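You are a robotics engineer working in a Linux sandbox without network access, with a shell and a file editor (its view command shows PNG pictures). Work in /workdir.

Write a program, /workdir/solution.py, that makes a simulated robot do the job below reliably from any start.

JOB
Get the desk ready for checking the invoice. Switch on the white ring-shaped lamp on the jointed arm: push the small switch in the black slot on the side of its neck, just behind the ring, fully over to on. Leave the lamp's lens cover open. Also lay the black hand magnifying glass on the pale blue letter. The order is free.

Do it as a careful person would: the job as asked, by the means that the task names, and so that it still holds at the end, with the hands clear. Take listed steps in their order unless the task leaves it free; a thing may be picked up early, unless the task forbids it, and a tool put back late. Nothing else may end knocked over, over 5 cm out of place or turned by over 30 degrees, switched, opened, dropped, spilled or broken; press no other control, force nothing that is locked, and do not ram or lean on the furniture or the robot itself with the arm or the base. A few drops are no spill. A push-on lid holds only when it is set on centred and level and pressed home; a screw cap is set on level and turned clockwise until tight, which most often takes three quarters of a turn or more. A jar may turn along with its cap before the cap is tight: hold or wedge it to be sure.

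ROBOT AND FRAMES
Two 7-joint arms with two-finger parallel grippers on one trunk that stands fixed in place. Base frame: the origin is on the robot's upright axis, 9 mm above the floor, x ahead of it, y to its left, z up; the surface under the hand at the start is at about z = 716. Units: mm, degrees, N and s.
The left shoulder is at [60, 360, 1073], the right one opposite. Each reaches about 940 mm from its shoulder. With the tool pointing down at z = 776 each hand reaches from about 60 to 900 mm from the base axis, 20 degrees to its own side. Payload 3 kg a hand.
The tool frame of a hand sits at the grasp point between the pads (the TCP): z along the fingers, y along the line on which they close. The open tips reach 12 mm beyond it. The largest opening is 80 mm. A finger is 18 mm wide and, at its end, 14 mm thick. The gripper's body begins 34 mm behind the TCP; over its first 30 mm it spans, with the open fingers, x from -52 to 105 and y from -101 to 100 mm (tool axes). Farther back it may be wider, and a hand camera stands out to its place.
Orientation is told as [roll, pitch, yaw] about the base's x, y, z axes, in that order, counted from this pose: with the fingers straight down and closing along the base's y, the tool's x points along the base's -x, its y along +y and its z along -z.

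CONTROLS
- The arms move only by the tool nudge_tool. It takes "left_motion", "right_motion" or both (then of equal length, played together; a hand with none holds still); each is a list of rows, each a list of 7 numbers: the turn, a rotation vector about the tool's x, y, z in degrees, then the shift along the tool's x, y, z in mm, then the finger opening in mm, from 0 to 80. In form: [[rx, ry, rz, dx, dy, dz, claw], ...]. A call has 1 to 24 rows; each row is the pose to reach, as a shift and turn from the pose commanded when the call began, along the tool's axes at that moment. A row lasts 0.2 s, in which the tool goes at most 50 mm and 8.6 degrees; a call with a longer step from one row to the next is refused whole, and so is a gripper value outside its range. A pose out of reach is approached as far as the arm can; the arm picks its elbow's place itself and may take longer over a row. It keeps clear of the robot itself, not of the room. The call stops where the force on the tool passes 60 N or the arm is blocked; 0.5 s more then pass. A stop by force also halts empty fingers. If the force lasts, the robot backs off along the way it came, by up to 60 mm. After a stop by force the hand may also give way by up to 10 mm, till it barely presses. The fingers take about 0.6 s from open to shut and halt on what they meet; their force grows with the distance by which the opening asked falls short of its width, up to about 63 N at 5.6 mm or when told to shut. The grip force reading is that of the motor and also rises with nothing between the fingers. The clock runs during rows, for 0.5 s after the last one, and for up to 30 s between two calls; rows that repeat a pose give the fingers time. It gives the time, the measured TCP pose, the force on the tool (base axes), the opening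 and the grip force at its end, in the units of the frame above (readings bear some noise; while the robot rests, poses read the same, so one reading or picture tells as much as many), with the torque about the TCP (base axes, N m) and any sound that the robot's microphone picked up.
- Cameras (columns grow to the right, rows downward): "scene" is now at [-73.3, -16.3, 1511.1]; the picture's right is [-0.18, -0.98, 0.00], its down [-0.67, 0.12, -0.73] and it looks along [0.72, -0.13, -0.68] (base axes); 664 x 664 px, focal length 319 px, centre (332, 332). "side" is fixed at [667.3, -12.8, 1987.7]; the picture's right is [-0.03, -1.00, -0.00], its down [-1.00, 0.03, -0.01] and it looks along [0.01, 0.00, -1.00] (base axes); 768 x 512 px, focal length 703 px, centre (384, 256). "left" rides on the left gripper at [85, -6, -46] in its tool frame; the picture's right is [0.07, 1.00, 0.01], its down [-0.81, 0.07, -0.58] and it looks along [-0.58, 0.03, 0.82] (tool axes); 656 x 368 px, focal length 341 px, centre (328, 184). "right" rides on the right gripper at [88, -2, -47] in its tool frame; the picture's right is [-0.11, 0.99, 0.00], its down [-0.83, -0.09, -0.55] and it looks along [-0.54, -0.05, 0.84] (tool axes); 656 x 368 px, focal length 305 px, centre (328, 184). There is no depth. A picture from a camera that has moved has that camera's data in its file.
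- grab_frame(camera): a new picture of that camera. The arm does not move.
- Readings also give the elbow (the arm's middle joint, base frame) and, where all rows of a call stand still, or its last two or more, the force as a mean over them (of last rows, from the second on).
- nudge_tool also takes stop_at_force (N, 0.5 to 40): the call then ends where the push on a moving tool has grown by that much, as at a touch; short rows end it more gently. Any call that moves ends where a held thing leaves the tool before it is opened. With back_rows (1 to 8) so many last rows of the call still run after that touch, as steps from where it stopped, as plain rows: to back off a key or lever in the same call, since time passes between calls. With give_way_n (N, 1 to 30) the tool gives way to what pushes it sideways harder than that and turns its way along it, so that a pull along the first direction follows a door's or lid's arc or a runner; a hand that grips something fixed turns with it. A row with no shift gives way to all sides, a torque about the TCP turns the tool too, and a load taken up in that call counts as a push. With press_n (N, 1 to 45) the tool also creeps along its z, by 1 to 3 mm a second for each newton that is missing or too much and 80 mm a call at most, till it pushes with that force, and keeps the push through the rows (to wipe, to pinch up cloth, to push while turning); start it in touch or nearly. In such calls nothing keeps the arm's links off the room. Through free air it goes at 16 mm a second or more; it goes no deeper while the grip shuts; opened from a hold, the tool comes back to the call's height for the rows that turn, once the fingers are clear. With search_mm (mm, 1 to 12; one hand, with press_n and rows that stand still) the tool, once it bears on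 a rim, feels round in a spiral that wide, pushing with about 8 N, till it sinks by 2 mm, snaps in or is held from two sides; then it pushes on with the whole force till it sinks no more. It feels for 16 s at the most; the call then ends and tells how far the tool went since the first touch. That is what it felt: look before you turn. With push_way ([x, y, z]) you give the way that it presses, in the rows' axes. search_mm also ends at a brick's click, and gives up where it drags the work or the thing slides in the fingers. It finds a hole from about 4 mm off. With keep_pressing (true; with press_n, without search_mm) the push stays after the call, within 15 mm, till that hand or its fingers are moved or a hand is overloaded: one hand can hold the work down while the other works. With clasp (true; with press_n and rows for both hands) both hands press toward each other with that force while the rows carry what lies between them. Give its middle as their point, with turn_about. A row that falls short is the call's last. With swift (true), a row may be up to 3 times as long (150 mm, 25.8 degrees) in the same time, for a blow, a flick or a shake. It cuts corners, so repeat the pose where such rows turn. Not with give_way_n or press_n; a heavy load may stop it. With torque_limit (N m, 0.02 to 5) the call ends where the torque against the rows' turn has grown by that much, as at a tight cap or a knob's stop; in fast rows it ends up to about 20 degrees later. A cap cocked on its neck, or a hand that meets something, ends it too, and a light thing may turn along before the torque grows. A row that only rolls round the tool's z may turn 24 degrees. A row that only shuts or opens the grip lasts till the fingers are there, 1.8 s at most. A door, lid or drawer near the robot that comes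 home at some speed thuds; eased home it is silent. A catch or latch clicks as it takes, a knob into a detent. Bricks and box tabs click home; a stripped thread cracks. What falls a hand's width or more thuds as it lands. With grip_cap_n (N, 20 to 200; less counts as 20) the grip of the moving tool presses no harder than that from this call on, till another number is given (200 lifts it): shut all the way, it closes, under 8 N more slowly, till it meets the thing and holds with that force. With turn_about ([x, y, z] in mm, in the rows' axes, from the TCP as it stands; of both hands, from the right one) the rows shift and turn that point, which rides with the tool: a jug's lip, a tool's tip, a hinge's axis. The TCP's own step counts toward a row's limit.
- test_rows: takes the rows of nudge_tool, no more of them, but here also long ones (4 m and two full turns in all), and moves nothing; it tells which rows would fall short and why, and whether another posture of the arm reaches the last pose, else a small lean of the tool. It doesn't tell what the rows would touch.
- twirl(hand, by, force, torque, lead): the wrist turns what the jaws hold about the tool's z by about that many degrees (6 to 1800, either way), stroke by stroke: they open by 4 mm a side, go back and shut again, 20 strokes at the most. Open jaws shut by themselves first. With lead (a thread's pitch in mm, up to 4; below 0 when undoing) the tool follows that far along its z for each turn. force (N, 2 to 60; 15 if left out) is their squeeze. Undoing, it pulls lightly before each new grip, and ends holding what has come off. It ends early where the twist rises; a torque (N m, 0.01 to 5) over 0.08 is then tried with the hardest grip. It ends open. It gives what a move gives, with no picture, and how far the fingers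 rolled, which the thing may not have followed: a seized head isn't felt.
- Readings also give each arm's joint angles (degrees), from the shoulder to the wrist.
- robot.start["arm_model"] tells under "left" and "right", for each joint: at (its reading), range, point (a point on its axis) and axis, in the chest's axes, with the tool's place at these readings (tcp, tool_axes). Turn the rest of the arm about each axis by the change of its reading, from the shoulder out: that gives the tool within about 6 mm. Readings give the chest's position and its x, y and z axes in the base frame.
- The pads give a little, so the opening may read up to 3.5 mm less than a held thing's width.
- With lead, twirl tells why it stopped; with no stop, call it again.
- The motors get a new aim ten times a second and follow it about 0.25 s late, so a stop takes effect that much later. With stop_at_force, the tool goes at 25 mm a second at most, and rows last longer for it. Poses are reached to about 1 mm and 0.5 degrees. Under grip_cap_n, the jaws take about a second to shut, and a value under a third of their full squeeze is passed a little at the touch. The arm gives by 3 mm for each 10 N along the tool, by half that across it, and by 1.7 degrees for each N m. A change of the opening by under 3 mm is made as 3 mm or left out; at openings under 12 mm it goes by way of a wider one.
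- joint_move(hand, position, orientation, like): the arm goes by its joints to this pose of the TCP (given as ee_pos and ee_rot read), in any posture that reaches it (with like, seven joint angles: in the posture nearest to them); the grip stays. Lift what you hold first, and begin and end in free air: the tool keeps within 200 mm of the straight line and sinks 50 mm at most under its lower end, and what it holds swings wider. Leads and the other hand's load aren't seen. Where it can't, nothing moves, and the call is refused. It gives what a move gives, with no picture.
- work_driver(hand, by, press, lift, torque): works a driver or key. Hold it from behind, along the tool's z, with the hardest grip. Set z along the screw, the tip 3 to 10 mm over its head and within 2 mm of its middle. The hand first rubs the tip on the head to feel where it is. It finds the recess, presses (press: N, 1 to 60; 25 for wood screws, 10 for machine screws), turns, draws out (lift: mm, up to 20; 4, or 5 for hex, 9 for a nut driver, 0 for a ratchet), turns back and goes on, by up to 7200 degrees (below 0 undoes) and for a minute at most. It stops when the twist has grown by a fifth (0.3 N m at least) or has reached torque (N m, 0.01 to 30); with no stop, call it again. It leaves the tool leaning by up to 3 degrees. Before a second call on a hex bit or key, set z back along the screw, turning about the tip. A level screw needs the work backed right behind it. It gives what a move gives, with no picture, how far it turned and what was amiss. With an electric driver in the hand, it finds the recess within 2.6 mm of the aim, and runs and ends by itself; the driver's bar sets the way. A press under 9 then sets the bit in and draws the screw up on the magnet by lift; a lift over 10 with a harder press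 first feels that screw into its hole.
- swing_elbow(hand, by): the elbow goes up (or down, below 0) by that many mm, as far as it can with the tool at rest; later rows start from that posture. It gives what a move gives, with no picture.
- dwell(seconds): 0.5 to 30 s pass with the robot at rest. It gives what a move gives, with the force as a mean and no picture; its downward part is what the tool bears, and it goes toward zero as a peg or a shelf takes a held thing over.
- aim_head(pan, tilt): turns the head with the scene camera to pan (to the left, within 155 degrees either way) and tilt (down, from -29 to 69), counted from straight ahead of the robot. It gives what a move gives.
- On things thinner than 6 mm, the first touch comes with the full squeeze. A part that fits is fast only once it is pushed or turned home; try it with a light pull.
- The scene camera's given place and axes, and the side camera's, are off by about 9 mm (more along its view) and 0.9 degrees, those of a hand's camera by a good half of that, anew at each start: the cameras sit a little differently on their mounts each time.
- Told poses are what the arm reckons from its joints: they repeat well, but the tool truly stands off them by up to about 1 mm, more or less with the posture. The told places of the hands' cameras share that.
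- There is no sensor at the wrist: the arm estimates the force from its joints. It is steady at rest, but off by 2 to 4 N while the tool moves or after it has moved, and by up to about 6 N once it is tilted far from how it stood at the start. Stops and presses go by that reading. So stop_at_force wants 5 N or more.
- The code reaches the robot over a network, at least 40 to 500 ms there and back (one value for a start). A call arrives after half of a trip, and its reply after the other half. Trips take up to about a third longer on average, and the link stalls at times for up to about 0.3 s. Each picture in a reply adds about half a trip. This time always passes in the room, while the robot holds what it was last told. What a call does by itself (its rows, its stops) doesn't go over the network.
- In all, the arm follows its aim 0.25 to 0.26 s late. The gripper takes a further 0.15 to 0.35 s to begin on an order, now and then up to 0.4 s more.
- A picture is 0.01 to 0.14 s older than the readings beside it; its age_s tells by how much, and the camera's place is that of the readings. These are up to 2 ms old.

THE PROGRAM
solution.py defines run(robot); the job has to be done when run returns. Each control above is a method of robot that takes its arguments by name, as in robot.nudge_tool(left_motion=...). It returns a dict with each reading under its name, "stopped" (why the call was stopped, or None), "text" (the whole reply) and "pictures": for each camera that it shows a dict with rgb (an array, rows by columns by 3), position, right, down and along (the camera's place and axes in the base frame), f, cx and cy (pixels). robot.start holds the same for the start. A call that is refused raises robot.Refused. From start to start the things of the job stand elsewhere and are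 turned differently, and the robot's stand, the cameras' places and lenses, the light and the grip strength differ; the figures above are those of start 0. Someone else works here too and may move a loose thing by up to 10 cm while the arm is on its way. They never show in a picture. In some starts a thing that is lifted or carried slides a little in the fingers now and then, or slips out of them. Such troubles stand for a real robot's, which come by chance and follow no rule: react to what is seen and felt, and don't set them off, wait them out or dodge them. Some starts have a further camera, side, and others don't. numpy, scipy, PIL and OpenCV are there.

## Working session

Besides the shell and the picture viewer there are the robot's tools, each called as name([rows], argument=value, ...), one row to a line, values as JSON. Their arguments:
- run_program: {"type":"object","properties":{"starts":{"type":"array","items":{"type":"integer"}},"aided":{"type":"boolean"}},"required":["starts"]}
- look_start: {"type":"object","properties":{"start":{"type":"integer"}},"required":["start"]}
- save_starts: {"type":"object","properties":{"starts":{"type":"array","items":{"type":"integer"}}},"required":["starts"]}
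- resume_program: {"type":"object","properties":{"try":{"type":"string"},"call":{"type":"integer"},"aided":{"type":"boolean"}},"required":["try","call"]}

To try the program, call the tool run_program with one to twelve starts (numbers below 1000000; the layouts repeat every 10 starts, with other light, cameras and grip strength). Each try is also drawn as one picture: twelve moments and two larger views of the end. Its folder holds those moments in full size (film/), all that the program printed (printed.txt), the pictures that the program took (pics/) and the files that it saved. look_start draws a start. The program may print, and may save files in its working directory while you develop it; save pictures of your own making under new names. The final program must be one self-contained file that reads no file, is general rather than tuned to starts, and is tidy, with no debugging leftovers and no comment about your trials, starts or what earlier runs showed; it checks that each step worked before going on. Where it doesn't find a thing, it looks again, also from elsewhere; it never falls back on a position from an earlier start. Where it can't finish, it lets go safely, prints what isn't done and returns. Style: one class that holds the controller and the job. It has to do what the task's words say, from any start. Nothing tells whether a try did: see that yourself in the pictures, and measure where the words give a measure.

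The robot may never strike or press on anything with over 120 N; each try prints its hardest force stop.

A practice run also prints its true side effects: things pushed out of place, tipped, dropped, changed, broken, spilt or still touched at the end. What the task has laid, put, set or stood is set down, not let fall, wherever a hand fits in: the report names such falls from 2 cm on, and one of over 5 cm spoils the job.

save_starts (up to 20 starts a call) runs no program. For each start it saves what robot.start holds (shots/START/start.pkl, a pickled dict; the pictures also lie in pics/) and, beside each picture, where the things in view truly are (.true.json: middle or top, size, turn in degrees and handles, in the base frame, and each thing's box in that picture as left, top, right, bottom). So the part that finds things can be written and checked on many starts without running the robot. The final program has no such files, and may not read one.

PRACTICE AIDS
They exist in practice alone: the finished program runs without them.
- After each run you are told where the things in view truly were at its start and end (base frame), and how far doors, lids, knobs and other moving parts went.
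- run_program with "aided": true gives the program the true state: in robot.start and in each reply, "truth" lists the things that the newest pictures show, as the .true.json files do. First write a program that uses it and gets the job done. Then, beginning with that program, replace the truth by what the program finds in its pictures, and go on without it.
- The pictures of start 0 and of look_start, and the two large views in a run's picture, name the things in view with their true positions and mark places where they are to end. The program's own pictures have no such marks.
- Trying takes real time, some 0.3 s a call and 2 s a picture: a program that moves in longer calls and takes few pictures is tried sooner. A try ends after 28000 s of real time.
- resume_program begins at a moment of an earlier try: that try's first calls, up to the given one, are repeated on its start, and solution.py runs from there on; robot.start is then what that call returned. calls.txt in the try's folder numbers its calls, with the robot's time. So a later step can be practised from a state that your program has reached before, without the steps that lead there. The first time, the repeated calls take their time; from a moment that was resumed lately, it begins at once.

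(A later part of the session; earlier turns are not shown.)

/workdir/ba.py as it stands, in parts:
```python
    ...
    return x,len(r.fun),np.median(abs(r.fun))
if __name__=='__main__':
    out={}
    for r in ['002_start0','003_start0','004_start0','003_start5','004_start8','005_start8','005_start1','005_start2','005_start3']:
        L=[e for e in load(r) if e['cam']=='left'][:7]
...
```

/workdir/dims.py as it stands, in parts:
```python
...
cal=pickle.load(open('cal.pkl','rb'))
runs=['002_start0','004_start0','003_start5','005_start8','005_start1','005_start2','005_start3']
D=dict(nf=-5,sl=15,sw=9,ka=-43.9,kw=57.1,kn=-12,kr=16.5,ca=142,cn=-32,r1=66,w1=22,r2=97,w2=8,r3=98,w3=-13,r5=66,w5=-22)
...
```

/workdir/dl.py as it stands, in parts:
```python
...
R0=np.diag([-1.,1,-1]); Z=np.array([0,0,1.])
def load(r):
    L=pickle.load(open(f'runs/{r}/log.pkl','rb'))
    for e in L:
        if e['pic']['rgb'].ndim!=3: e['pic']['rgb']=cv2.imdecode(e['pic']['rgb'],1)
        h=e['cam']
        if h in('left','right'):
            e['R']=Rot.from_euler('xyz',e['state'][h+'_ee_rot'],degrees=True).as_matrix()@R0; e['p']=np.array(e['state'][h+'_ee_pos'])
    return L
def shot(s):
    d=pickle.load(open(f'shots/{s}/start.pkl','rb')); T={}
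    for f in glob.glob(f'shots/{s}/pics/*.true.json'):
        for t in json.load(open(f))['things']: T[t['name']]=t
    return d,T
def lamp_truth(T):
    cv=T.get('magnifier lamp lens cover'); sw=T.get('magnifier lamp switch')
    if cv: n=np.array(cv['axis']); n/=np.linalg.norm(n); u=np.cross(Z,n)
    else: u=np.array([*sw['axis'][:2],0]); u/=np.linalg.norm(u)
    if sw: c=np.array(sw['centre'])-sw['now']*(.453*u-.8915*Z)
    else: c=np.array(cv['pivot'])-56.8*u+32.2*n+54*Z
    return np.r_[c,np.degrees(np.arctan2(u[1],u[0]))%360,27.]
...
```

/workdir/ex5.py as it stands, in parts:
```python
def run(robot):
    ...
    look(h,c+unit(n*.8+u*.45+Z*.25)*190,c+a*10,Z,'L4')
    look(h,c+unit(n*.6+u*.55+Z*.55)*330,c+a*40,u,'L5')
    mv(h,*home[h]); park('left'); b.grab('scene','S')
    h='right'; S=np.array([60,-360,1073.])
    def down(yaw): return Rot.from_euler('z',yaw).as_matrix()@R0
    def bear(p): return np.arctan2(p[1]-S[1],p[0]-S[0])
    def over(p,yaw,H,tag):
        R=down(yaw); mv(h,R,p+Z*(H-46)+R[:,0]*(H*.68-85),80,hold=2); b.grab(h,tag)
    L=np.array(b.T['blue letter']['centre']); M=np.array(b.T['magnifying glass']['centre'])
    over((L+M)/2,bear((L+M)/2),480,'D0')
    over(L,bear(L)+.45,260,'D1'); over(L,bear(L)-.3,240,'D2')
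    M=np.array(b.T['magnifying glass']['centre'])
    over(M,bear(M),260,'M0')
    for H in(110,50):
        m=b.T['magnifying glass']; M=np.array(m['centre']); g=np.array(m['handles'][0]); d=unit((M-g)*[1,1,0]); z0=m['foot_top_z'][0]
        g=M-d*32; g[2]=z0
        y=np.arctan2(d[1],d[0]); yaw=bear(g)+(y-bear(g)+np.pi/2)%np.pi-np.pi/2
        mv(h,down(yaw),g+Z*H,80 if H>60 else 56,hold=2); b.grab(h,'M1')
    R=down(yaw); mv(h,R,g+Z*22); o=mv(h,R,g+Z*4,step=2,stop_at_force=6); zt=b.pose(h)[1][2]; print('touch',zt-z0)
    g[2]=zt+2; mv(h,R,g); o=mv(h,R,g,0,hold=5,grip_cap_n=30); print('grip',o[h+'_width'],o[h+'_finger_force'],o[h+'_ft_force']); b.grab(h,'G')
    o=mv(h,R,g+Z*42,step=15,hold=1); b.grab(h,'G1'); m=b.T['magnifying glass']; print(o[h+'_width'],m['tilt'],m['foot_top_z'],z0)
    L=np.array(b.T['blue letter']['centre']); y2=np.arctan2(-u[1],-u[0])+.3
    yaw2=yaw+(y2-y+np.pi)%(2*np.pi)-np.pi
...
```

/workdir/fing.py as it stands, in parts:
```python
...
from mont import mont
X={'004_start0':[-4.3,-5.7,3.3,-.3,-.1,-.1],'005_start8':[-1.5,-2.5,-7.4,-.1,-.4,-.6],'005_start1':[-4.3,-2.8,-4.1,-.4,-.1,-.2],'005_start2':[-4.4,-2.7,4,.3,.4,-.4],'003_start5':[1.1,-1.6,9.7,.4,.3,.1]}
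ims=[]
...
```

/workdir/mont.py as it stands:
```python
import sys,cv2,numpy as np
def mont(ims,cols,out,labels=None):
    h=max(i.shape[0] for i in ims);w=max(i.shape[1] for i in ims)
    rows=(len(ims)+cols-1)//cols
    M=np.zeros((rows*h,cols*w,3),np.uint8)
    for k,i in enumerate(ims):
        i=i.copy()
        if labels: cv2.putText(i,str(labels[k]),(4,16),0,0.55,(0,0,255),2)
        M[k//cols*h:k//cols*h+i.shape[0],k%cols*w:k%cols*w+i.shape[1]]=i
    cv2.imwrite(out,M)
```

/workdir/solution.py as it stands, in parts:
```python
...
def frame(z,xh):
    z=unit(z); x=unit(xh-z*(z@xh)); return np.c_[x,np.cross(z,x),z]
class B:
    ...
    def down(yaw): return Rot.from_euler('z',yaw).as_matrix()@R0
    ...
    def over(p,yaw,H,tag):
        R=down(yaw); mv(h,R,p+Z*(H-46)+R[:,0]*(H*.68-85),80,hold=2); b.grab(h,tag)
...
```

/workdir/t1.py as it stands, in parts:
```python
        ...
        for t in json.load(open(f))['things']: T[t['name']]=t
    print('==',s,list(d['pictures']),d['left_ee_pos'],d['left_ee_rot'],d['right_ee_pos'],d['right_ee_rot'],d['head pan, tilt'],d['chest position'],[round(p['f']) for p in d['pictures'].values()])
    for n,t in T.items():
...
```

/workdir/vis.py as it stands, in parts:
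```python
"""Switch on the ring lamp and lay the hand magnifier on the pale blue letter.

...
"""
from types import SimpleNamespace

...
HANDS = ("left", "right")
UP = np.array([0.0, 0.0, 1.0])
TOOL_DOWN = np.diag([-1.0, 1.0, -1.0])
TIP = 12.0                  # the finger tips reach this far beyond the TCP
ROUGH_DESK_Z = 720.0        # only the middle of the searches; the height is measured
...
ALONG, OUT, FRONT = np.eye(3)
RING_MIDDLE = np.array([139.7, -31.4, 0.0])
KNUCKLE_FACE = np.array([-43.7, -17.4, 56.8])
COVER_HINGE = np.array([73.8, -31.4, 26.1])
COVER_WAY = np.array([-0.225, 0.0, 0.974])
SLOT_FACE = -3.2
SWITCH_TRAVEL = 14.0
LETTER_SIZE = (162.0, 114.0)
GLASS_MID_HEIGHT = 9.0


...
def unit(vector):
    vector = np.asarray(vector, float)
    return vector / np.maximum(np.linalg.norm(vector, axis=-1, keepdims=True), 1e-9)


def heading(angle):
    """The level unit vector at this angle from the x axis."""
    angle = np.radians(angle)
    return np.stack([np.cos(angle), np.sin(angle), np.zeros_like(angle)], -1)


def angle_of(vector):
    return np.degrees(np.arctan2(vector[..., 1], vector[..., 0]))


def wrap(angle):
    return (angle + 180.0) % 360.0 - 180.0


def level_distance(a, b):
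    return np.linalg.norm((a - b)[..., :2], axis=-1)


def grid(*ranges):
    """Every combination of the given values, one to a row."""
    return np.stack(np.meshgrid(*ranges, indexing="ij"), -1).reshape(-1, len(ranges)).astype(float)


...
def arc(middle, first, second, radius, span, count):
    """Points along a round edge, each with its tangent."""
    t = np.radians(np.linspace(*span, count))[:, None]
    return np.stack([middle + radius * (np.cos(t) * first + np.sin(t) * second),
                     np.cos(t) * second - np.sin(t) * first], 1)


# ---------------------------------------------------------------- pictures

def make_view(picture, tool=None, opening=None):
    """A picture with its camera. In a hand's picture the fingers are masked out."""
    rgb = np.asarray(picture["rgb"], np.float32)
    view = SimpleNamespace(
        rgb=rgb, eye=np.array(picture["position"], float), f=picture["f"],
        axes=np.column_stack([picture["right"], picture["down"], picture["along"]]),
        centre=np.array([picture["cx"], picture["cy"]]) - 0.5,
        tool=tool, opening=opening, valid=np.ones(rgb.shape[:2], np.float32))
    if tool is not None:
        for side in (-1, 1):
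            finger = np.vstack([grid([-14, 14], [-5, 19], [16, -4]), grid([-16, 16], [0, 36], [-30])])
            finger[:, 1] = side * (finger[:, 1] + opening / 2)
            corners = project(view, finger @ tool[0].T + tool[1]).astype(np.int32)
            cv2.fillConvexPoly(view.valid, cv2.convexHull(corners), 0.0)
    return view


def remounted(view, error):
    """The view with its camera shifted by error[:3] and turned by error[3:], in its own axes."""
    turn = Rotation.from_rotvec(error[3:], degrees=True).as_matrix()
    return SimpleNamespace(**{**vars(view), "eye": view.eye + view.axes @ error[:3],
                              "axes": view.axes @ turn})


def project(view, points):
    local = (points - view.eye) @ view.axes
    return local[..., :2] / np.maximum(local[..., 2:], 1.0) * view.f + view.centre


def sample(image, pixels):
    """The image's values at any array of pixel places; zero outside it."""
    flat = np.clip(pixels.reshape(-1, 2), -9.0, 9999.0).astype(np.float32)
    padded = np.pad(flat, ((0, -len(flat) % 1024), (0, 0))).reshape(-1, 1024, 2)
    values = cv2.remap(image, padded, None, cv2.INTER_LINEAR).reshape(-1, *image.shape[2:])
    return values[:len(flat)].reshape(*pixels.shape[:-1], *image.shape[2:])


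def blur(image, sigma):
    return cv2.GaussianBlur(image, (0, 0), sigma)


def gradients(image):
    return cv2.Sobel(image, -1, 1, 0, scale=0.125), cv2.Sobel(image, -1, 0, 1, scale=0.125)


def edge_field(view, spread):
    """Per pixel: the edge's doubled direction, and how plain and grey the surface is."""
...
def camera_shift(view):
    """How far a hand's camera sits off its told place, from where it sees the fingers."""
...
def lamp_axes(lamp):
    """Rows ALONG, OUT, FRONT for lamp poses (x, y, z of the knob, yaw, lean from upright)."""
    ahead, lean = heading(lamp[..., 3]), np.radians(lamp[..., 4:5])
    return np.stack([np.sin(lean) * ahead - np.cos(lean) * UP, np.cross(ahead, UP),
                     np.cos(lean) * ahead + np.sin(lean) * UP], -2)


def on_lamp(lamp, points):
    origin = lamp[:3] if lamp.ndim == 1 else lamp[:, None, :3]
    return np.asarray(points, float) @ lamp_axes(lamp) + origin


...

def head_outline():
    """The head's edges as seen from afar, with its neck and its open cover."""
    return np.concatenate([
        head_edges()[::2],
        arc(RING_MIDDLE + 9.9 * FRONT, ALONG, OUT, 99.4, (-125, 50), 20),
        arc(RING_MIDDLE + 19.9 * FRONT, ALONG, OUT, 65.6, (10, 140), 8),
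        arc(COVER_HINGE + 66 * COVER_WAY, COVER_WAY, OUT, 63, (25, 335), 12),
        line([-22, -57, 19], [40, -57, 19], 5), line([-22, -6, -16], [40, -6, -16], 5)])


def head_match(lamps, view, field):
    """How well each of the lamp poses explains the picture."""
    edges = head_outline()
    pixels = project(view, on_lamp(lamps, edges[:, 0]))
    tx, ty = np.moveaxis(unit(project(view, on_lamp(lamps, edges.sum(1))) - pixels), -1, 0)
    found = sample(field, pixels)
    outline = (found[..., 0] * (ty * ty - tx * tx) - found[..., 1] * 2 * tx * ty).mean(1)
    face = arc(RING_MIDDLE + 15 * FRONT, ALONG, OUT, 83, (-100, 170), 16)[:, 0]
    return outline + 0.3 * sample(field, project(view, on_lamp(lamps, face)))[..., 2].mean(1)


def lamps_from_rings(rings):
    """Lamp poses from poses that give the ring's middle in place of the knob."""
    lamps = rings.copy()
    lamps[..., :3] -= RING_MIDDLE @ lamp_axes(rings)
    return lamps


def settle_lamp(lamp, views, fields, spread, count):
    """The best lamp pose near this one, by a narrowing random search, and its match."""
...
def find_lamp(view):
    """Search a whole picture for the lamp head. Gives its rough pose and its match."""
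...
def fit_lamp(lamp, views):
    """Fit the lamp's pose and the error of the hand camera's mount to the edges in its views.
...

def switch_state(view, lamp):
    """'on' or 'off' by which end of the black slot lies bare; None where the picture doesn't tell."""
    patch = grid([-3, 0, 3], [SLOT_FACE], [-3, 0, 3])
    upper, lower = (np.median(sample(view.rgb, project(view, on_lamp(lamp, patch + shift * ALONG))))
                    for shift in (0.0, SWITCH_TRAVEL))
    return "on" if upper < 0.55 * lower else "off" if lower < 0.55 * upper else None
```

```bash
cd /workdir && cat > tv2.py <<'E'
import time,sys
from dl import shot,lamp_truth,load,Rot,R0
from vis import *
def hv(e): return make_view(e['pic'],(e['R'],e['p']),e['state'][e['cam']+'_width'])
if __name__=='__main__':
  for r in ['004_start0','005_start8','005_start1','005_start2','005_start3']+[f'006_start{s}' for s in range(12,18)]:
    s=int(r[9:]); d,T=shot(s); L=load(r); t=lamp_truth(L[0]['truth'])
    sv=make_view(d['pictures']['scene']); l,m=find_lamp(sv); t0=time.time()
    V=[hv(e) for e in L[:4]]; sh=camera_shift(V[0]); V=[remounted(v,np.r_[sh,0,0,0]) for v in V]
    l1,m1=settle_lamp(l,V[:1],[edge_field(V[0],3)],[18,18,18,3,2],3000)
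    l2,m2=settle_lamp(l1,V[:2],[edge_field(v,2) for v in V[:2]],[5,5,5,1.5,1.5],600)
    l3,err,hit=fit_lamp(l2,V); A=lamp_axes(t)
    v=remounted(remounted(hv([e for e in L if e['tag']=='L4'][0]),np.r_[sh,0,0,0]),err)
    l4,m4=settle_lamp(l3,[v],[edge_field(v,2.5)],[4,4,10,.5,1],1500)
    print(r,np.round(A@(l1-t)[:3]),round(m1,2),np.round(A@(l2-t)[:3]),round(m2,2),np.round(A@(l3-t)[:3],1),np.round(wrap(l3-t)[3:],1),np.round(err,1),round(hit,2),switch_state(remounted(V[1],err),l3),switch_state(v,l4),np.round(A@(l4-l3)[:3]),round(m4,2),round(time.time()-t0,1))
E
python3 tv2.py
cat > desk.py <<'E'


# ---------------------------------------------------------------- the desk

def desk_patch(middle, half, step):
    """A level square of points about middle; its columns run along x and its rows along y."""
    steps = np.arange(-half, half + step / 2, step)
    x, y = np.meshgrid(steps, steps)
    return middle + np.dstack([x, y, np.zeros_like(x)])


def from_above(view, patch):
    """The picture's colours on a level patch, and which of its points are seen."""
    pixels = project(view, patch)
    return sample(view.rgb, pixels), sample(view.valid, pixels) > 0.99


def closed(image, size):
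    """The image without its dark marks that are narrower than size."""
    return cv2.morphologyEx(image, cv2.MORPH_CLOSE, cv2.getStructuringElement(cv2.MORPH_ELLIPSE, (size, size)))


def surface_height(first, second, middle):
    """The height at which two views of the flat things about middle agree best."""
    heights, agreement = middle[2] + np.arange(-30, 31), []
    for height in heights:
        patch = desk_patch(np.r_[middle[:2], height], 80, 2)
        (a, seen_a), (b, seen_b) = from_above(first, patch), from_above(second, patch)
        seen = ndimage.binary_erosion(seen_a & seen_b, iterations=6, border_value=1)
        a, b = (np.tanh((blur(image, 1) - blur(image, 3))[seen] / 10) for image in (a, b))
        agreement.append((a * b).sum() / np.sqrt((a * a).sum() * (b * b).sum() + 1))
    return heights[np.argmax(agreement)] if max(agreement) > 0.4 else None


def thin_dark(view, patch, step):
    """From 0 to 1: how far each point belongs to a narrow black thing on a lighter ground."""
    rgb, seen = from_above(view, patch)
    light = rgb.max(2) * seen
    darkness = 1 - (light + 10) / (closed(light, int(22 / step) * 2 + 1) + 10)
    tint = np.ptp(rgb, axis=2) / (light + 30)
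    return np.clip((darkness - 0.15) / 0.3, 0, 1) * np.clip((0.42 - tint) / 0.15, 0, 1) * seen, seen


def find_glass(view, middle, half):
    """The best match of a black rim with a handle in a square of the desk, or None."""
    step = 2.0
    patch = desk_patch(middle + GLASS_MID_HEIGHT * UP, half, step)
    dark, seen = thin_dark(view, patch, step)
    dark, seen = dark.astype(np.float32), seen.astype(np.float32)

    def at(image, points):
        return sample(image, (points - patch[0, 0])[..., :2] / step)

    radius = np.linalg.norm(desk_patch(np.zeros(3), 64, step), axis=2)
    rim, hole, around = np.abs(radius - 40) < 5, radius < 26, np.abs(radius - 59) < 5
    kernel = rim / rim.sum() - 0.7 * hole / hole.sum() - 0.7 * around / around.sum()
    response = cv2.filter2D(dark, -1, kernel, borderType=cv2.BORDER_CONSTANT)
    peaks = np.argwhere((response == ndimage.maximum_filter(response, 15)) & (response > 0.15))
    ways = heading(np.arange(0.0, 360.0, 2.0))
    best = None
    for peak in sorted(map(tuple, peaks), key=lambda peak: -response[peak])[:12]:
        ring = patch[peak]
        spokes = ring + ways[:, None] * np.arange(62, 125, 4)[:, None]
        across = np.cross(UP, ways)[:, None]
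        spoke_match = (np.mean([at(dark, spokes + side * across) for side in (-6, 0, 6)], 0)
                       - np.mean([at(dark, spokes + side * across) for side in (-28, 28)], 0)).mean(1)
        way = ways[spoke_match.argmax()]
        rim_match = at(dark, ring + ways[:, None] * np.arange(34, 47, 2)[:, None]).max(1).mean()
        match = min(spoke_match.max(), rim_match, 2 * response[peak])
        if match < 0.5 or (best and match <= best.match):
            continue
        local = grid(np.arange(60, 125, 2), np.arange(-20, 21, 1))
        points = local @ np.array([way, np.cross(UP, way)])
        way = unit(at(dark, ring + points) @ points)
        lengths = np.arange(110, 180)
        axis = ring + lengths[:, None] * way
        end = lengths[np.cumsum((at(dark, axis) - 0.5) * at(seen, axis) + 1e-3 * (lengths < 150)).argmax()]
        best = SimpleNamespace(ring=ring - GLASS_MID_HEIGHT * UP, way=way, match=match, length=end + 42.0)
        best.middle = best.ring + (end - best.length / 2) * way
    return best


def handle_in_place(view, glass):
    """Whether the part of the magnifier that a close picture shows lies where it is expected."""
    patch = desk_patch(glass.middle + GLASS_MID_HEIGHT * UP, 150, 2.0)
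    rgb, seen = from_above(view, patch)
    along, across = (patch - glass.ring) @ glass.way, np.abs((patch - glass.ring) @ np.cross(UP, glass.way))
    radius, end = np.hypot(along, across), glass.length - 42
    body = seen & ((np.abs(radius - 39) < 3) | ((across < 6) & (along > 42) & (along < end - 12)))
    ground = seen & ((radius < 24) | ((radius > 58) & (across < 55) & ((across > 24) | (along > end + 14))))
    if min(body.sum(), ground.sum()) < 20:
        return False
    black = rgb.max(2) < 0.62 * np.percentile(rgb.max(2)[ground], 60)
    return black[body].mean() > 0.6 and black[ground].mean() < 0.12


def letter_evidence(view, patch):
    """Maps of a patch: its colours, where they count, where paper is and where print is."""
    rgb, seen = from_above(view, patch)
    clean = closed(rgb, 5)
    light = clean.max(2)
    warmth = (clean[..., 0] - clean[..., 2]) / (clean[..., 0] + clean[..., 2] + 10)
    bright = np.percentile(light[seen], 85)
    wood = np.percentile(warmth[seen & (light > 0.6 * bright)], 70)
    paper = np.clip((wood - 0.09 - warmth) / 0.06, 0, 1) * np.clip((light / bright - 0.55) / 0.15, 0, 1)
    covered = ndimage.binary_dilation(light < 0.5 * bright, iterations=2)
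    known = ndimage.binary_erosion(seen, iterations=2) & ~covered
    gx, gy = gradients(rgb[..., 0] / bright)
    xx, yy, xy = (blur(product, 1.5) for product in (gx * gx, gy * gy, gx * gy))
    corners = np.sqrt(np.maximum(xx + yy - np.hypot(xx - yy, 2 * xy), 0) / 2)
    ink = np.clip((corners - 0.008) / 0.012, 0, 1) * ndimage.binary_erosion(known & (paper > 0.5), iterations=2)
    return np.dstack([rgb * 200 / bright, known, paper * known, ink, warmth * known]).astype(np.float32)


def find_letters(view, middle, half):
    """The letter-sized sheets in a square of the desk, the best matches first."""
    step = 2.0
    patch = desk_patch(middle, half, step)
    if from_above(view, patch)[1].mean() < 0.02:
        return []
    evidence = letter_evidence(view, patch)
    size = len(patch)
    length, width = (int(side / step / 2) * 2 + 1 for side in LETTER_SIZE)

    def box(image, columns, rows):
        return cv2.blur(image, (columns, rows), borderType=cv2.BORDER_CONSTANT)

    def border(slope, run, extent, shift, axis):
        strength = np.linalg.norm(box(slope, *run), axis=2)
        side = box(strength ** 2 / (strength ** 2 + 9), *extent)
        side = ndimage.maximum_filter1d(side, 3, axis)
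        return np.roll(side, shift, axis) + np.roll(side, -shift, axis)

    sheets = []
    for turn in np.arange(0.0, 180.0, 3.0):
        matrix = cv2.getRotationMatrix2D(((size - 1) / 2,) * 2, turn, 1.0)
        rgb = cv2.warpAffine(evidence[..., :3], matrix, (size, size))
        known, paper, ink, warmth = cv2.split(cv2.warpAffine(evidence[..., 3:], matrix, (size, size)))
        gx, gy = (slope * (known * (1 - ink))[..., None] for slope in gradients(rgb))
        outline = (border(gx, (1, 11), (1, width - 8), length // 2, 1)
                   + border(gy, (11, 1), (length - 8, 1), width // 2, 0)) / 4
        inner, outer = (length - 6, width - 6), (length + 12, width + 12)
        share = np.maximum(box(known, *inner), 0.55)
        ink_within, ink_near = (box(ink, *extent) * np.prod(extent) for extent in (inner, outer))
        match = outline + 0.5 * (2 * ink_within - ink_near) / (ink_near + 150) \
            - 2.0 * (1 - box(paper, *inner) / share)
        blueness = -box(warmth, *inner) / share
        for row, column in np.argwhere((match == cv2.dilate(match, np.ones((25, 25)))) & (match > 0.3)):
            offset = step * cv2.invertAffineTransform(matrix) @ [column, row, 1]
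            sheets.append(SimpleNamespace(middle=patch[0, 0] + np.r_[offset, 0], way=heading(turn),
                                          match=match[row, column], blueness=blueness[row, column]))
    distinct = []
    for sheet in sorted(sheets, key=lambda sheet: -sheet.match):
        if all(level_distance(sheet.middle, other.middle) > 110 for other in distinct):
            distinct.append(sheet)
    return distinct
E
cat > tv3.py <<'E'
import time,sys
from dl import shot,lamp_truth,load,Rot,R0
exec(open('vis.py').read()+open('desk.py').read())
def hv(e): return make_view(e['pic'],(e['R'],e['p']),e['state'][e['cam']+'_width'])
def rep(S,t):
    return ' | '.join(f"{level_distance(s.middle,np.array(t['centre'])):.0f},{abs(wrap(2*(angle_of(s.way)-t['yaw']))/2):.0f} m{s.match:.2f} b{s.blueness:.3f}" for s in S[:3])
def repg(g,t):
    if g is None: return 'none'
    c=np.array(t['centre']); return f"{level_distance(g.middle,c):.0f},{wrap(angle_of(g.way)-t['yaw']-180):.0f},{g.length-t['size'][0]:.0f} m{g.match:.2f}"
if __name__=='__main__':
  for r in ['004_start0','004_start8']+[f'006_start{s}' for s in range(12,18)]:
    L=[e for e in load(r) if e['cam']=='right' and e['tag'][0] in 'DMEP']
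    sh=np.r_[camera_shift(hv(L[0])),0,0,0]
    for e in L: e['v']=remounted(hv(e),sh)
    t=L[0]['truth']['blue letter']; c=np.array(t['centre']); z=surface_height(L[0]['v'],L[2]['v'],np.r_[c[:2],720]); print(r,z-t['foot_top_z'][1],z-L[0]['truth']['magnifying glass']['foot_top_z'][0])
    out=''
    for e in L:
        t0=time.time()
        if e['tag'] in('D0','D2','E'): print('  ',e['tag'],rep(find_letters(e['v'],np.r_[c[:2]+20,724 if e['tag']=='D0' else z],320),e['truth']['blue letter']),round(time.time()-t0,1))
        m=e['truth']['magnifying glass']
        if e['tag'] in('D0','M0','M1','E'):
            if e['tag']=='M1' and e['p'][2]<800: out+=f' place {handle_in_place(e["v"],g)}'
            else: g=find_glass(e['v'],np.r_[m['centre'][:2],z-5],300); out+=' '+e['tag']+' '+repg(g,m)
    print('  ',out)
E
python3 tv3.py
```

```text
004_start0 [ 0. -0.  1.] 0.56 [-0. -0.  1.] 0.53 [ 0.4 -0.4 -0.2] [0.4 0.1] [-0.1  0.3  0.2 -0.3  0.  -0.2] 1.0 off off [ 8. -1. -3.] 0.21 1.0
005_start8 [ 1.  3. -0.] 0.54 [1. 2. 0.] 0.56 [ 0.5 -0.5 -1.2] [ 0.1 -0. ] [ 0.2  0.2  0.2 -0.2 -0.4 -0.5] 1.0 off on [14. -6. -3.] 0.25 1.0
005_start1 [ 2.  0. -0.] 0.5 [ 1. -0. -0.] 0.54 [ 0.9 -0.5 -0.6] [0.  0.1] [-0.   0.2  0.1 -0.2 -0.1 -0.1] 1.0 off on [13. -6. -4.] 0.22 1.0
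005_start2 [-3. -1.  0.] 0.54 [-1. -3. -1.] 0.53 [-0.5 -1.5  0.8] [-0.   0.3] [-2.6  1.1 -0.7  0.5  0.7 -0.6] 1.0 off on [-0. -3. -0.] 0.21 1.0
005_start3 [ 1. -2.  1.] 0.48 [-2. -3. -0.] 0.48 [-1.2  0.1  0.5] [0.4 0.4] [-0.3 -0.4 -0.5 -0.4  0.1 -0.1] 1.0 off on [ 1.  4. -1.] 0.24 0.9
006_start12 [-1.  0. -1.] 0.5 [-1. -2. -0.] 0.55 [-0.5 -1.5  0.4] [-0.3  0.1] [ 0.2  1.2 -0.5  0.4 -0.1  0.1] 1.0 off on [-1. -1. -0.] 0.27 0.9
006_start13 [-0.  1.  1.] 0.5 [-0. -0. -1.] 0.5 [ 0.1  0.2 -0.7] [-0.1 -0. ] [-0.   0.2 -0.6 -0.1  0.1 -0.2] 1.0 off on [ 0. -0. -0.] 0.17 0.9
006_start14 [-0. -3. -0.] 0.49 [-1. -3.  1.] 0.49 [ 0.7 -0.7 -0.2] [0.1 0. ] [-0.5  0.5 -0.5 -0.3  0.4 -0.2] 1.0 off on [14. -2. -3.] 0.17 1.0
006_start15 [-2.  1.  1.] 0.49 [-1. -3. -1.] 0.55 [ 0.1 -1.   0.9] [0.1 0.2] [-1.4  0.7 -0.1  0.3  0.3 -0.6] 1.0 off on [15. -5. -3.] 0.25 1.0
006_start16 [-0.  1.  3.] 0.52 [-0. -0.  1.] 0.51 [ 0.2 -0.6  0.3] [-0.1  0.1] [-0.1  0.   0.6 -0.2  0.1 -0.1] 1.0 off on [14. -2. -3.] 0.22 1.0
006_start17 [0. 1. 2.] 0.51 [-0. -2.  0.] 0.56 [-0.4 -0.3  0.1] [0.3 0.2] [-0.7  0.3  0.  -0.1  0.1 -0.5] 1.0 off on [15. -1. -3.] 0.21 1.0
004_start0 -6.0 -1.0
   D0 155,85 m1.37 b0.002 | 8,1 m1.16 b0.040 | 187,2 m0.69 b0.020 0.7
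   D2 163,85 m1.41 b0.001 | 5,1 m1.20 b0.068 | 225,1 m0.91 b0.033 0.7
   E 165,85 m1.38 b0.001 | 227,2 m0.97 b0.029 | 4,1 m0.92 b0.073 0.7
    D0 1,-1,1 m0.97 M0 1,-2,0 m0.95 M1 3,0,11 m0.51 place True E 3,2,3 m0.94
004_start8 6.0 11.0
   D0 189,4 m1.20 b-0.013 | 7,1 m1.08 b0.003 | 218,89 m0.61 b-0.010 0.8
   D2 180,4 m1.35 b-0.032 | 5,1 m1.26 b0.026 | 199,88 m0.87 b0.001 0.7Traceback (most recent call last):
  File "/workdir/tv3.py", line 22, in <module>
    if e['tag']=='M1' and e['p'][2]<800: out+=f' place {handle_in_place(e["v"],g)}'
                                                        ~~~~~~~~~~~~~~~^^^^^^^^^^
  File "<string>", line 392, in handle_in_place
AttributeError: 'NoneType' object has no attribute 'middle'
```

```bash
cd /workdir && cat > tv4.py <<'E'
from tv3 import *
from mont import mont
ims=[]
for r in ['004_start0','004_start8','006_start12','006_start16']:
    L=[e for e in load(r) if e['cam']=='right' and e['tag'][0] in 'DMEP']
    sh=np.r_[camera_shift(hv(L[0])),0,0,0]
    e=[e for e in L if e['tag']=='M1'][0]; v=remounted(hv(e),sh); m=e['truth']['magnifying glass']
    P=desk_patch(np.array(m['centre']),150,2); rgb,seen=from_above(v,P); d,_=thin_dark(v,P,2)
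    ims+=[rgb[...,::-1],np.dstack([d]*3)*255]
    e=[e for e in L if e['tag']=='D2'][0]; v=remounted(hv(e),sh); m=e['truth']['blue letter']
    P=desk_patch(np.array(m['centre'])+[60,60,0],300,2); E=letter_evidence(v,P)[40:-40,40:-40]
    ims+=[E[...,2::-1],np.dstack([E[...,3]*100,E[...,4]*150,E[...,5]*255])]
mont([cv2.resize(np.clip(i,0,255).astype('u1'),(330,330)) for i in ims],4,'v/a.png')
E
python3 tv4.py
```

```text
(no output)
```

View /workdir/v/a.png

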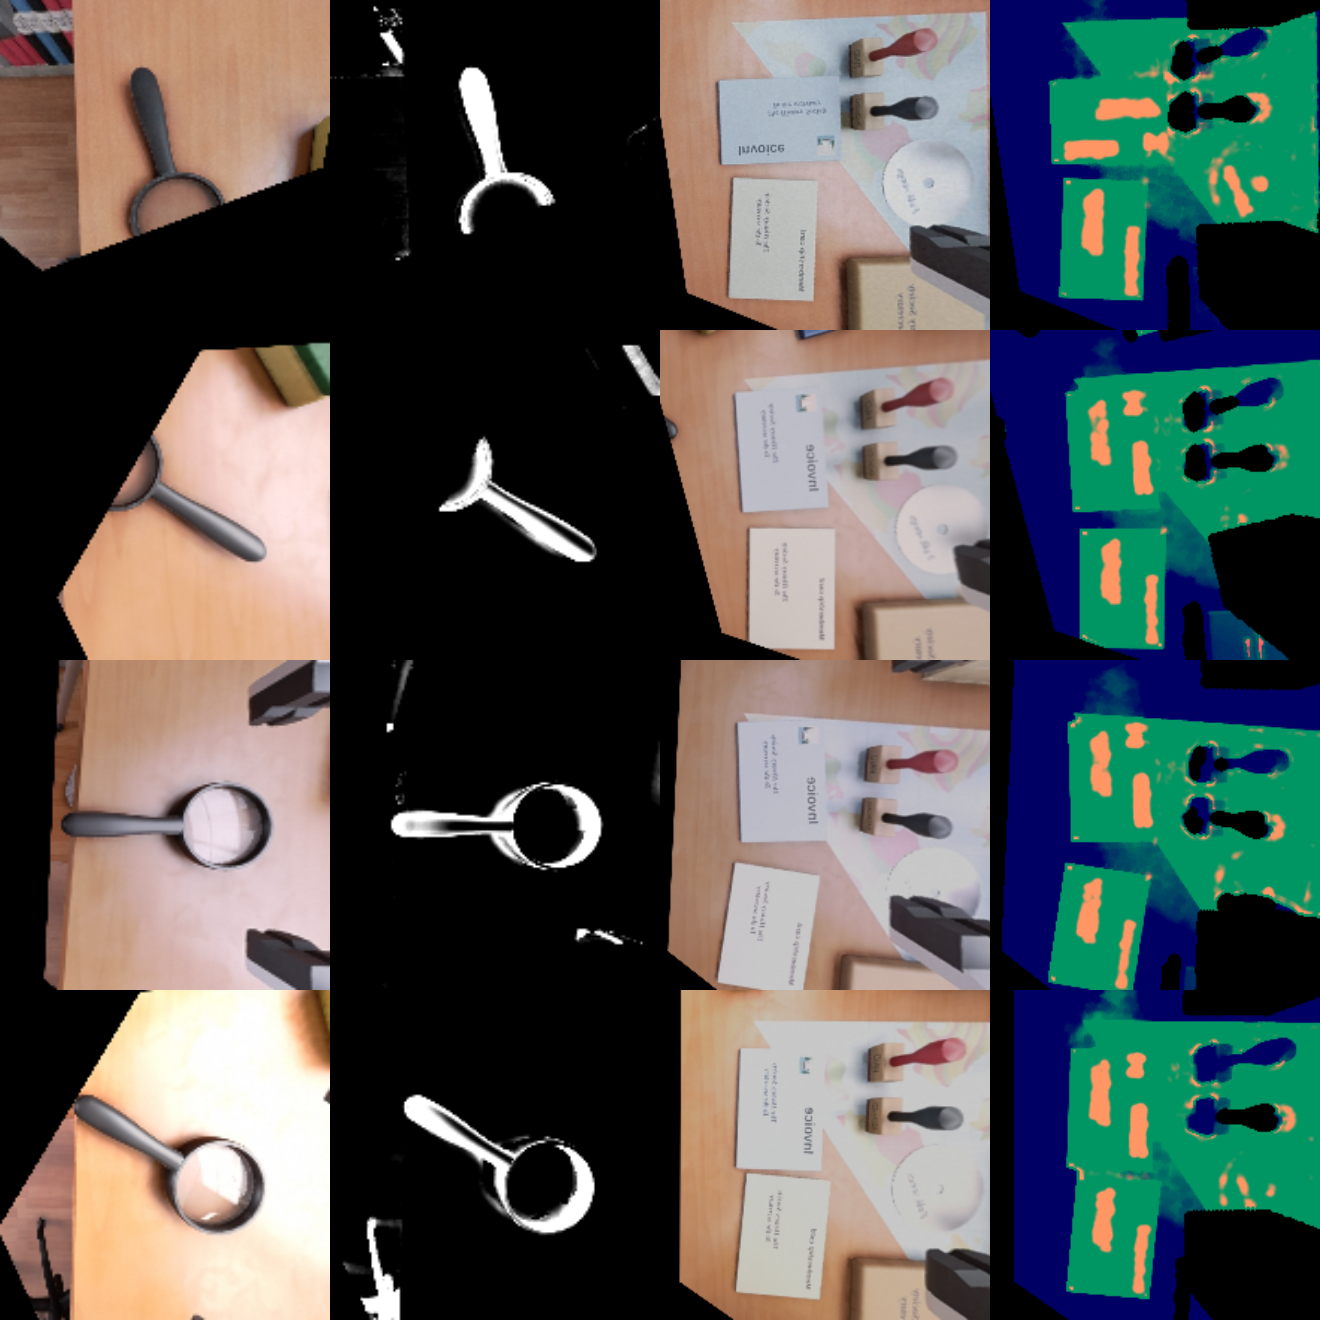

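```bash
cd /workdir && python3 - <<'E'
s=open('desk.py').read()
def rep(a,b):
    global s
    assert s.count(a)==1,a
    s=s.replace(a,b)
rep('''    return np.clip((darkness - 0.15) / 0.3, 0, 1) * np.clip((0.42 - tint) / 0.15, 0, 1) * seen, seen
''','''    dark = np.clip((darkness - 0.15) / 0.3, 0, 1) * np.clip((0.42 - tint) / 0.15, 0, 1) * seen
    return closed(dark, int(8 / step) * 2 + 1), seen.astype(np.float32)
''')
rep('''    dark, seen = dark.astype(np.float32), seen.astype(np.float32)
''','')
rep('''    """From 0 to 1: how far each point belongs to a narrow black thing on a lighter ground."""''','''    """From 0 to 1: how far each point belongs to a narrow black thing, its highlights included."""''')
a=s.index('def handle_in_place'); s=s[:a]+'''def gap_to_glass(glass, points):
    """The level distance of points from the magnifier's rim and handle; below zero on them."""
    along, across = (points - glass.ring) @ glass.way, (points - glass.ring) @ np.cross(UP, glass.way)
    beyond_handle = along - np.clip(along, 50, glass.length - 54)
    return np.minimum(np.abs(np.hypot(along, across) - 39) - 4, np.hypot(beyond_handle, across) - 9)


def glass_in_place(view, glass):
    """Whether the part of the magnifier that a close picture shows lies where it is expected."""
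    patch = desk_patch(glass.middle + GLASS_MID_HEIGHT * UP, 150, 2.0)
    rgb, seen = from_above(view, patch)
    gap, light = gap_to_glass(glass, patch), rgb.max(2)
    body, ground = seen & (gap < -1), seen & (gap > 14) & (gap < 45)
    if min(body.sum(), ground.sum()) < 20:
        return False
    black = closed((seen & (light < 0.62 * np.percentile(light[ground], 60))).astype(np.uint8), 9)
    return black[body].mean() > 0.6 and black[ground].mean() < 0.12


def letter_evidence(view, patch, glass):
    """Maps of a patch: its colours, where they count, and where paper, print and pattern are."""
    rgb, seen = from_above(view, patch)
    covered = seen & (gap_to_glass(glass, patch) < 11) if glass else np.zeros_like(seen)
    known = ndimage.binary_erosion(seen, iterations=2) & ~covered
    clean = closed(rgb, 5)
    light = clean.max(2)
    warmth = (clean[..., 0] - clean[..., 2]) / (clean[..., 0] + clean[..., 2] + 10)
    bright = np.percentile(light[seen], 85) + 1
    wood = np.percentile(warmth[seen & (light + 1 > 0.6 * bright)], 75)
    paper = np.clip((wood - 0.09 - warmth) / 0.06, 0, 1) * np.clip((light / bright - 0.55) / 0.15, 0, 1)
    on_paper = ndimage.binary_erosion(known & (paper > 0.5), iterations=2)
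    gx, gy = gradients(rgb[..., 0] / bright)
    xx, yy, xy = (blur(product, 1.5) for product in (gx * gx, gy * gy, gx * gy))
    corners = np.sqrt(np.maximum(xx + yy - np.hypot(xx - yy, 2 * xy), 0) / 2)
    ink = np.clip((corners - 0.008) / 0.012, 0, 1) * on_paper
    hue_slope = np.linalg.norm(np.dstack(gradients(blur(np.diff(rgb, axis=2) / bright, 1.5))), axis=2)
    pattern = np.clip((hue_slope - 0.005) / 0.005, 0, 1) * (1 - ink) * ndimage.binary_erosion(on_paper, iterations=2)
    return np.dstack([rgb * 200 / bright, known, paper * known + covered, ink, pattern]).astype(np.float32)


def find_sheets(view, middle, half, glass=None):
    """The plain, printed, letter-sized sheets in a square of the desk; glass may lie on them."""
    step = 2.0
    patch = desk_patch(middle, half, step)
    if from_above(view, patch)[1].mean() < 0.02:
        return []
    evidence = letter_evidence(view, patch, glass)
    size = len(patch)
    length, width = (int(side / step / 2) * 2 + 1 for side in LETTER_SIZE)
    inner, outer = (length - 6, width - 6), (length + 12, width + 12)

    def box(image, columns, rows):
        return cv2.blur(image, (columns, rows), borderType=cv2.BORDER_CONSTANT)

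    def two_sides(slope, run, extent, shift, axis):
        strength = (box(slope, *run) ** 2).sum(2)
        side = ndimage.maximum_filter1d(box(strength / (strength + 9), *extent), 3, axis)
        return np.roll(side, shift, axis) + np.roll(side, -shift, axis)

    sheets = []
    for turn in np.arange(0.0, 180.0, 3.0):
        matrix = cv2.getRotationMatrix2D(((size - 1) / 2,) * 2, turn, 1.0)
        rgb = cv2.warpAffine(evidence[..., :3], matrix, (size, size))
        known, paper, ink, pattern = cv2.split(cv2.warpAffine(evidence[..., 3:], matrix, (size, size)))
        gx, gy = (slope * (known * (1 - ink))[..., None] for slope in gradients(rgb))
        outline = (two_sides(gx, (1, 11), (1, width - 8), length // 2, 1)
                   + two_sides(gy, (11, 1), (length - 8, 1), width // 2, 0)) / 4
        ink_within, ink_near = (box(ink, *extent) * extent[0] * extent[1] for extent in (inner, outer))
        match = (outline + 0.6 * (2 * ink_within - ink_near) / (ink_near + 150)
                 - 2.0 * (1 - box(paper, *inner)) - 1.5 * box(pattern, *inner))
        for row, column in np.argwhere((match == cv2.dilate(match, np.ones((25, 25)))) & (match > 0.2)):
            offset = step * cv2.invertAffineTransform(matrix) @ [column, row, 1]
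            sheets.append(SimpleNamespace(middle=patch[0, 0] + np.r_[offset, 0], way=heading(turn),
                                          match=match[row, column]))
    return best_apart(sheets)


def best_apart(sheets):
    """Of overlapping sheets only the best match, the best first."""
    kept = []
    for sheet in sorted(sheets, key=lambda sheet: -sheet.match):
        if all(level_distance(sheet.middle, other.middle) > 110 for other in kept):
            kept.append(sheet)
    return kept


def blueness(view, sheet):
    """How far blue outweighs red on a sheet; nan where the view doesn't show it."""
    points = grid(np.arange(-70, 71, 5), np.arange(-45, 46, 5)) @ np.array([sheet.way, np.cross(UP, sheet.way)])
    rgb, seen = from_above(view, sheet.middle + points)
    if seen.mean() < 0.5:
        return np.nan
    red, _, blue = rgb[seen].T
    tints = np.sort((blue - red) / (blue + red + 10))
    return tints[len(tints) // 4:-len(tints) // 8].mean()


def bluest(sheets, views):
    """The sheet that is bluer than the others, taken over all views that show them together."""
    tints = np.array([[blueness(view, sheet) for view in views] for sheet in sheets])
    lead = np.nansum(tints[:, None] - tints[None], axis=2).min(1)
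    return sheets[lead.argmax()]


def clutter_mask(view):
    """Where a picture shows neither wood nor paper."""
    red, green, blue = cv2.split(blur(view.rgb, 1.0))
    light = np.maximum(np.maximum(red, green), blue)
    coloured = light - np.minimum(np.minimum(red, green), blue) > 0.3 * light
    wooden = (red > green) & (green - blue > 0.12 * (red - blue))
    return ((coloured | (light < 0.55 * np.median(light))) & ~(coloured & wooden)).astype(np.float32)


def room_on_desk(views, middle, glass, heights):
    """A function giving the level distance of points from whatever may stand up to these heights."""
    step = 4.0
    patch = desk_patch(middle, 500, step)
    masks = [clutter_mask(view) for view in views]
    taken = np.zeros(patch.shape[:2], bool)
    for height in heights:
        seen, free = np.zeros_like(taken), np.zeros_like(taken)
        for view, mask in zip(views, masks):
            pixels = project(view, patch + height * UP)
            visible = sample(view.valid, pixels) > 0.99
            seen |= visible
            free |= visible & ~ndimage.binary_dilation(sample(mask, pixels) > 0.5)
        taken |= seen & ~free
    taken &= gap_to_glass(glass, patch) > 24
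    taken &= level_distance(patch, glass.ring) > 40
    taken[0, 0] = True
    room = (ndimage.distance_transform_edt(~taken) - ndimage.distance_transform_edt(taken)) * step
    return lambda points: sample(room.astype(np.float32), (points - patch[0, 0])[..., :2] / step)


def on_sheet(sheet, points):
    """Level places of points along and across a sheet, from its middle."""
    return (points - sheet.middle) @ np.array([sheet.way, np.cross(UP, sheet.way)]).T


def laid_out(shape, places, angles):
    """A flat shape (along, across) set at each of the places, turned by each of the angles."""
    ways = heading(np.asarray(angles, float))[..., None, :]
    return np.asarray(places)[..., None, :] + shape[:, :1] * ways + shape[:, 1:2] * np.cross(UP, ways)
'''
open('desk.py','w').write(s)

s=open('vis.py').read()
rep('''COVER_WAY = np.array([-0.225, 0.0, 0.974])
''','''COVER_OPEN = 103.0
''')
rep('''def head_outline():''','''def cover_edges(opened, count):
    """The rim of the lens cover, opened by this angle."""
    way = np.cos(np.radians(opened)) * ALONG + np.sin(np.radians(opened)) * FRONT
    return arc(COVER_HINGE + 66 * way, way, OUT, 63, (25, 335), count)


def head_outline():''')
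rep("        arc(COVER_HINGE + 66 * COVER_WAY, COVER_WAY, OUT, 63, (25, 335), 12),","        cover_edges(COVER_OPEN, 12),")
a=s.index('def head_match'); b=s.index('def lamps_from_rings')
s=s[:a]+'''def edge_match(lamps, edges, view, field):
    """How well these edges of the lamp fall on the picture's edges, for each lamp pose."""
    pixels = project(view, on_lamp(lamps, edges[:, 0]))
    tx, ty = np.moveaxis(unit(project(view, on_lamp(lamps, edges.sum(1))) - pixels), -1, 0)
    found = sample(field, pixels)
    return (found[..., 0] * (ty * ty - tx * tx) - found[..., 1] * 2 * tx * ty).mean(-1)


def head_match(lamps, view, field):
    """How well each of the lamp poses explains the picture."""
    face = arc(RING_MIDDLE + 15 * FRONT, ALONG, OUT, 83, (-100, 170), 16)[:, 0]
    plain = sample(field, project(view, on_lamp(lamps, face)))[..., 2].mean(-1)
    return edge_match(lamps, head_outline(), view, field) + 0.3 * plain


'''+s[b:]
a=s.index('def switch_state')
s=s[:a]+'''def bare_slot(view, lamp):
    """How much of the black slot lies bare behind the knob and ahead of it, in mm."""
    along = np.arange(-14, 28, 0.25)
    points = grid(along, [SLOT_FACE], [-3, 0, 3])
    profile = sample(view.rgb, project(view, on_lamp(lamp, points))).reshape(len(along), -1).mean(1)
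    black, white = np.percentile(profile, [12, 65])
    runs, count = ndimage.label(profile < (black + white) / 2)
    if black > 0.6 * white or not count:
        return 0.0, 0.0
    run = along[runs == 1 + np.bincount(runs)[1:].argmax()]
    return (np.ptp(run), 0.0) if run.mean() < SWITCH_TRAVEL / 2 else (0.0, np.ptp(run))


def cover_angle(views, lamp):
    """How far the lens cover stands open."""
    angles, fields = np.arange(20, 116, 3), [edge_field(view, 2.0) for view in views]
    return max(angles, key=lambda angle: sum(edge_match(lamp, cover_edges(angle, 40), view, field)
                                             for view, field in zip(views, fields)))


def lamp_hull(lamp):
    """Points over the lamp's head, open cover and arm, for keeping clear of them."""
    cover = cover_edges(COVER_OPEN, 16)[:, 0]
    tab = COVER_HINGE + 152 * unit(cover.mean(0) - COVER_HINGE)
    rims = [arc(RING_MIDDLE + depth * FRONT, ALONG, OUT, 100, (0, 345), 24)[:, 0] for depth in (-20, 15)]
    head = np.vstack([cover, tab, *rims, grid([-30, 10], [-60, 5], [-20, 22]), grid([-60, -30], [-46, -17], [70])])
    arm = on_lamp(lamp, KNUCKLE_FACE) - np.arange(0, 300, 30)[:, None] * (heading(lamp[3]) - 0.12 * UP)
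    return np.vstack([on_lamp(lamp, head), arm])
'''
rep('''GLASS_MID_HEIGHT = 9.0
''','''LETTER_TOP = 5.0
GLASS_MID_HEIGHT = 9.0
GRASP_OFFSET = 30.0         # from the magnifier's middle toward the end of its handle
GRASP_OPENING = 50.0

# Where the hand's camera looks at the switch from, in the lamp head's axes: the way to the
# camera, its distance, how far along the slot it aims, and where the top of the picture points.
WHOLE_HEAD = ([-0.24, 0.60, 0.74], 360, 40, [0.45, 0, 0.89])
SWITCH_VIEWS = (([0.11, 0.80, 0.56], 215, 10, [0, 0, 1]),
                ([-0.47, 0.80, 0.30], 200, 10, [-0.89, 0, 0.45]))
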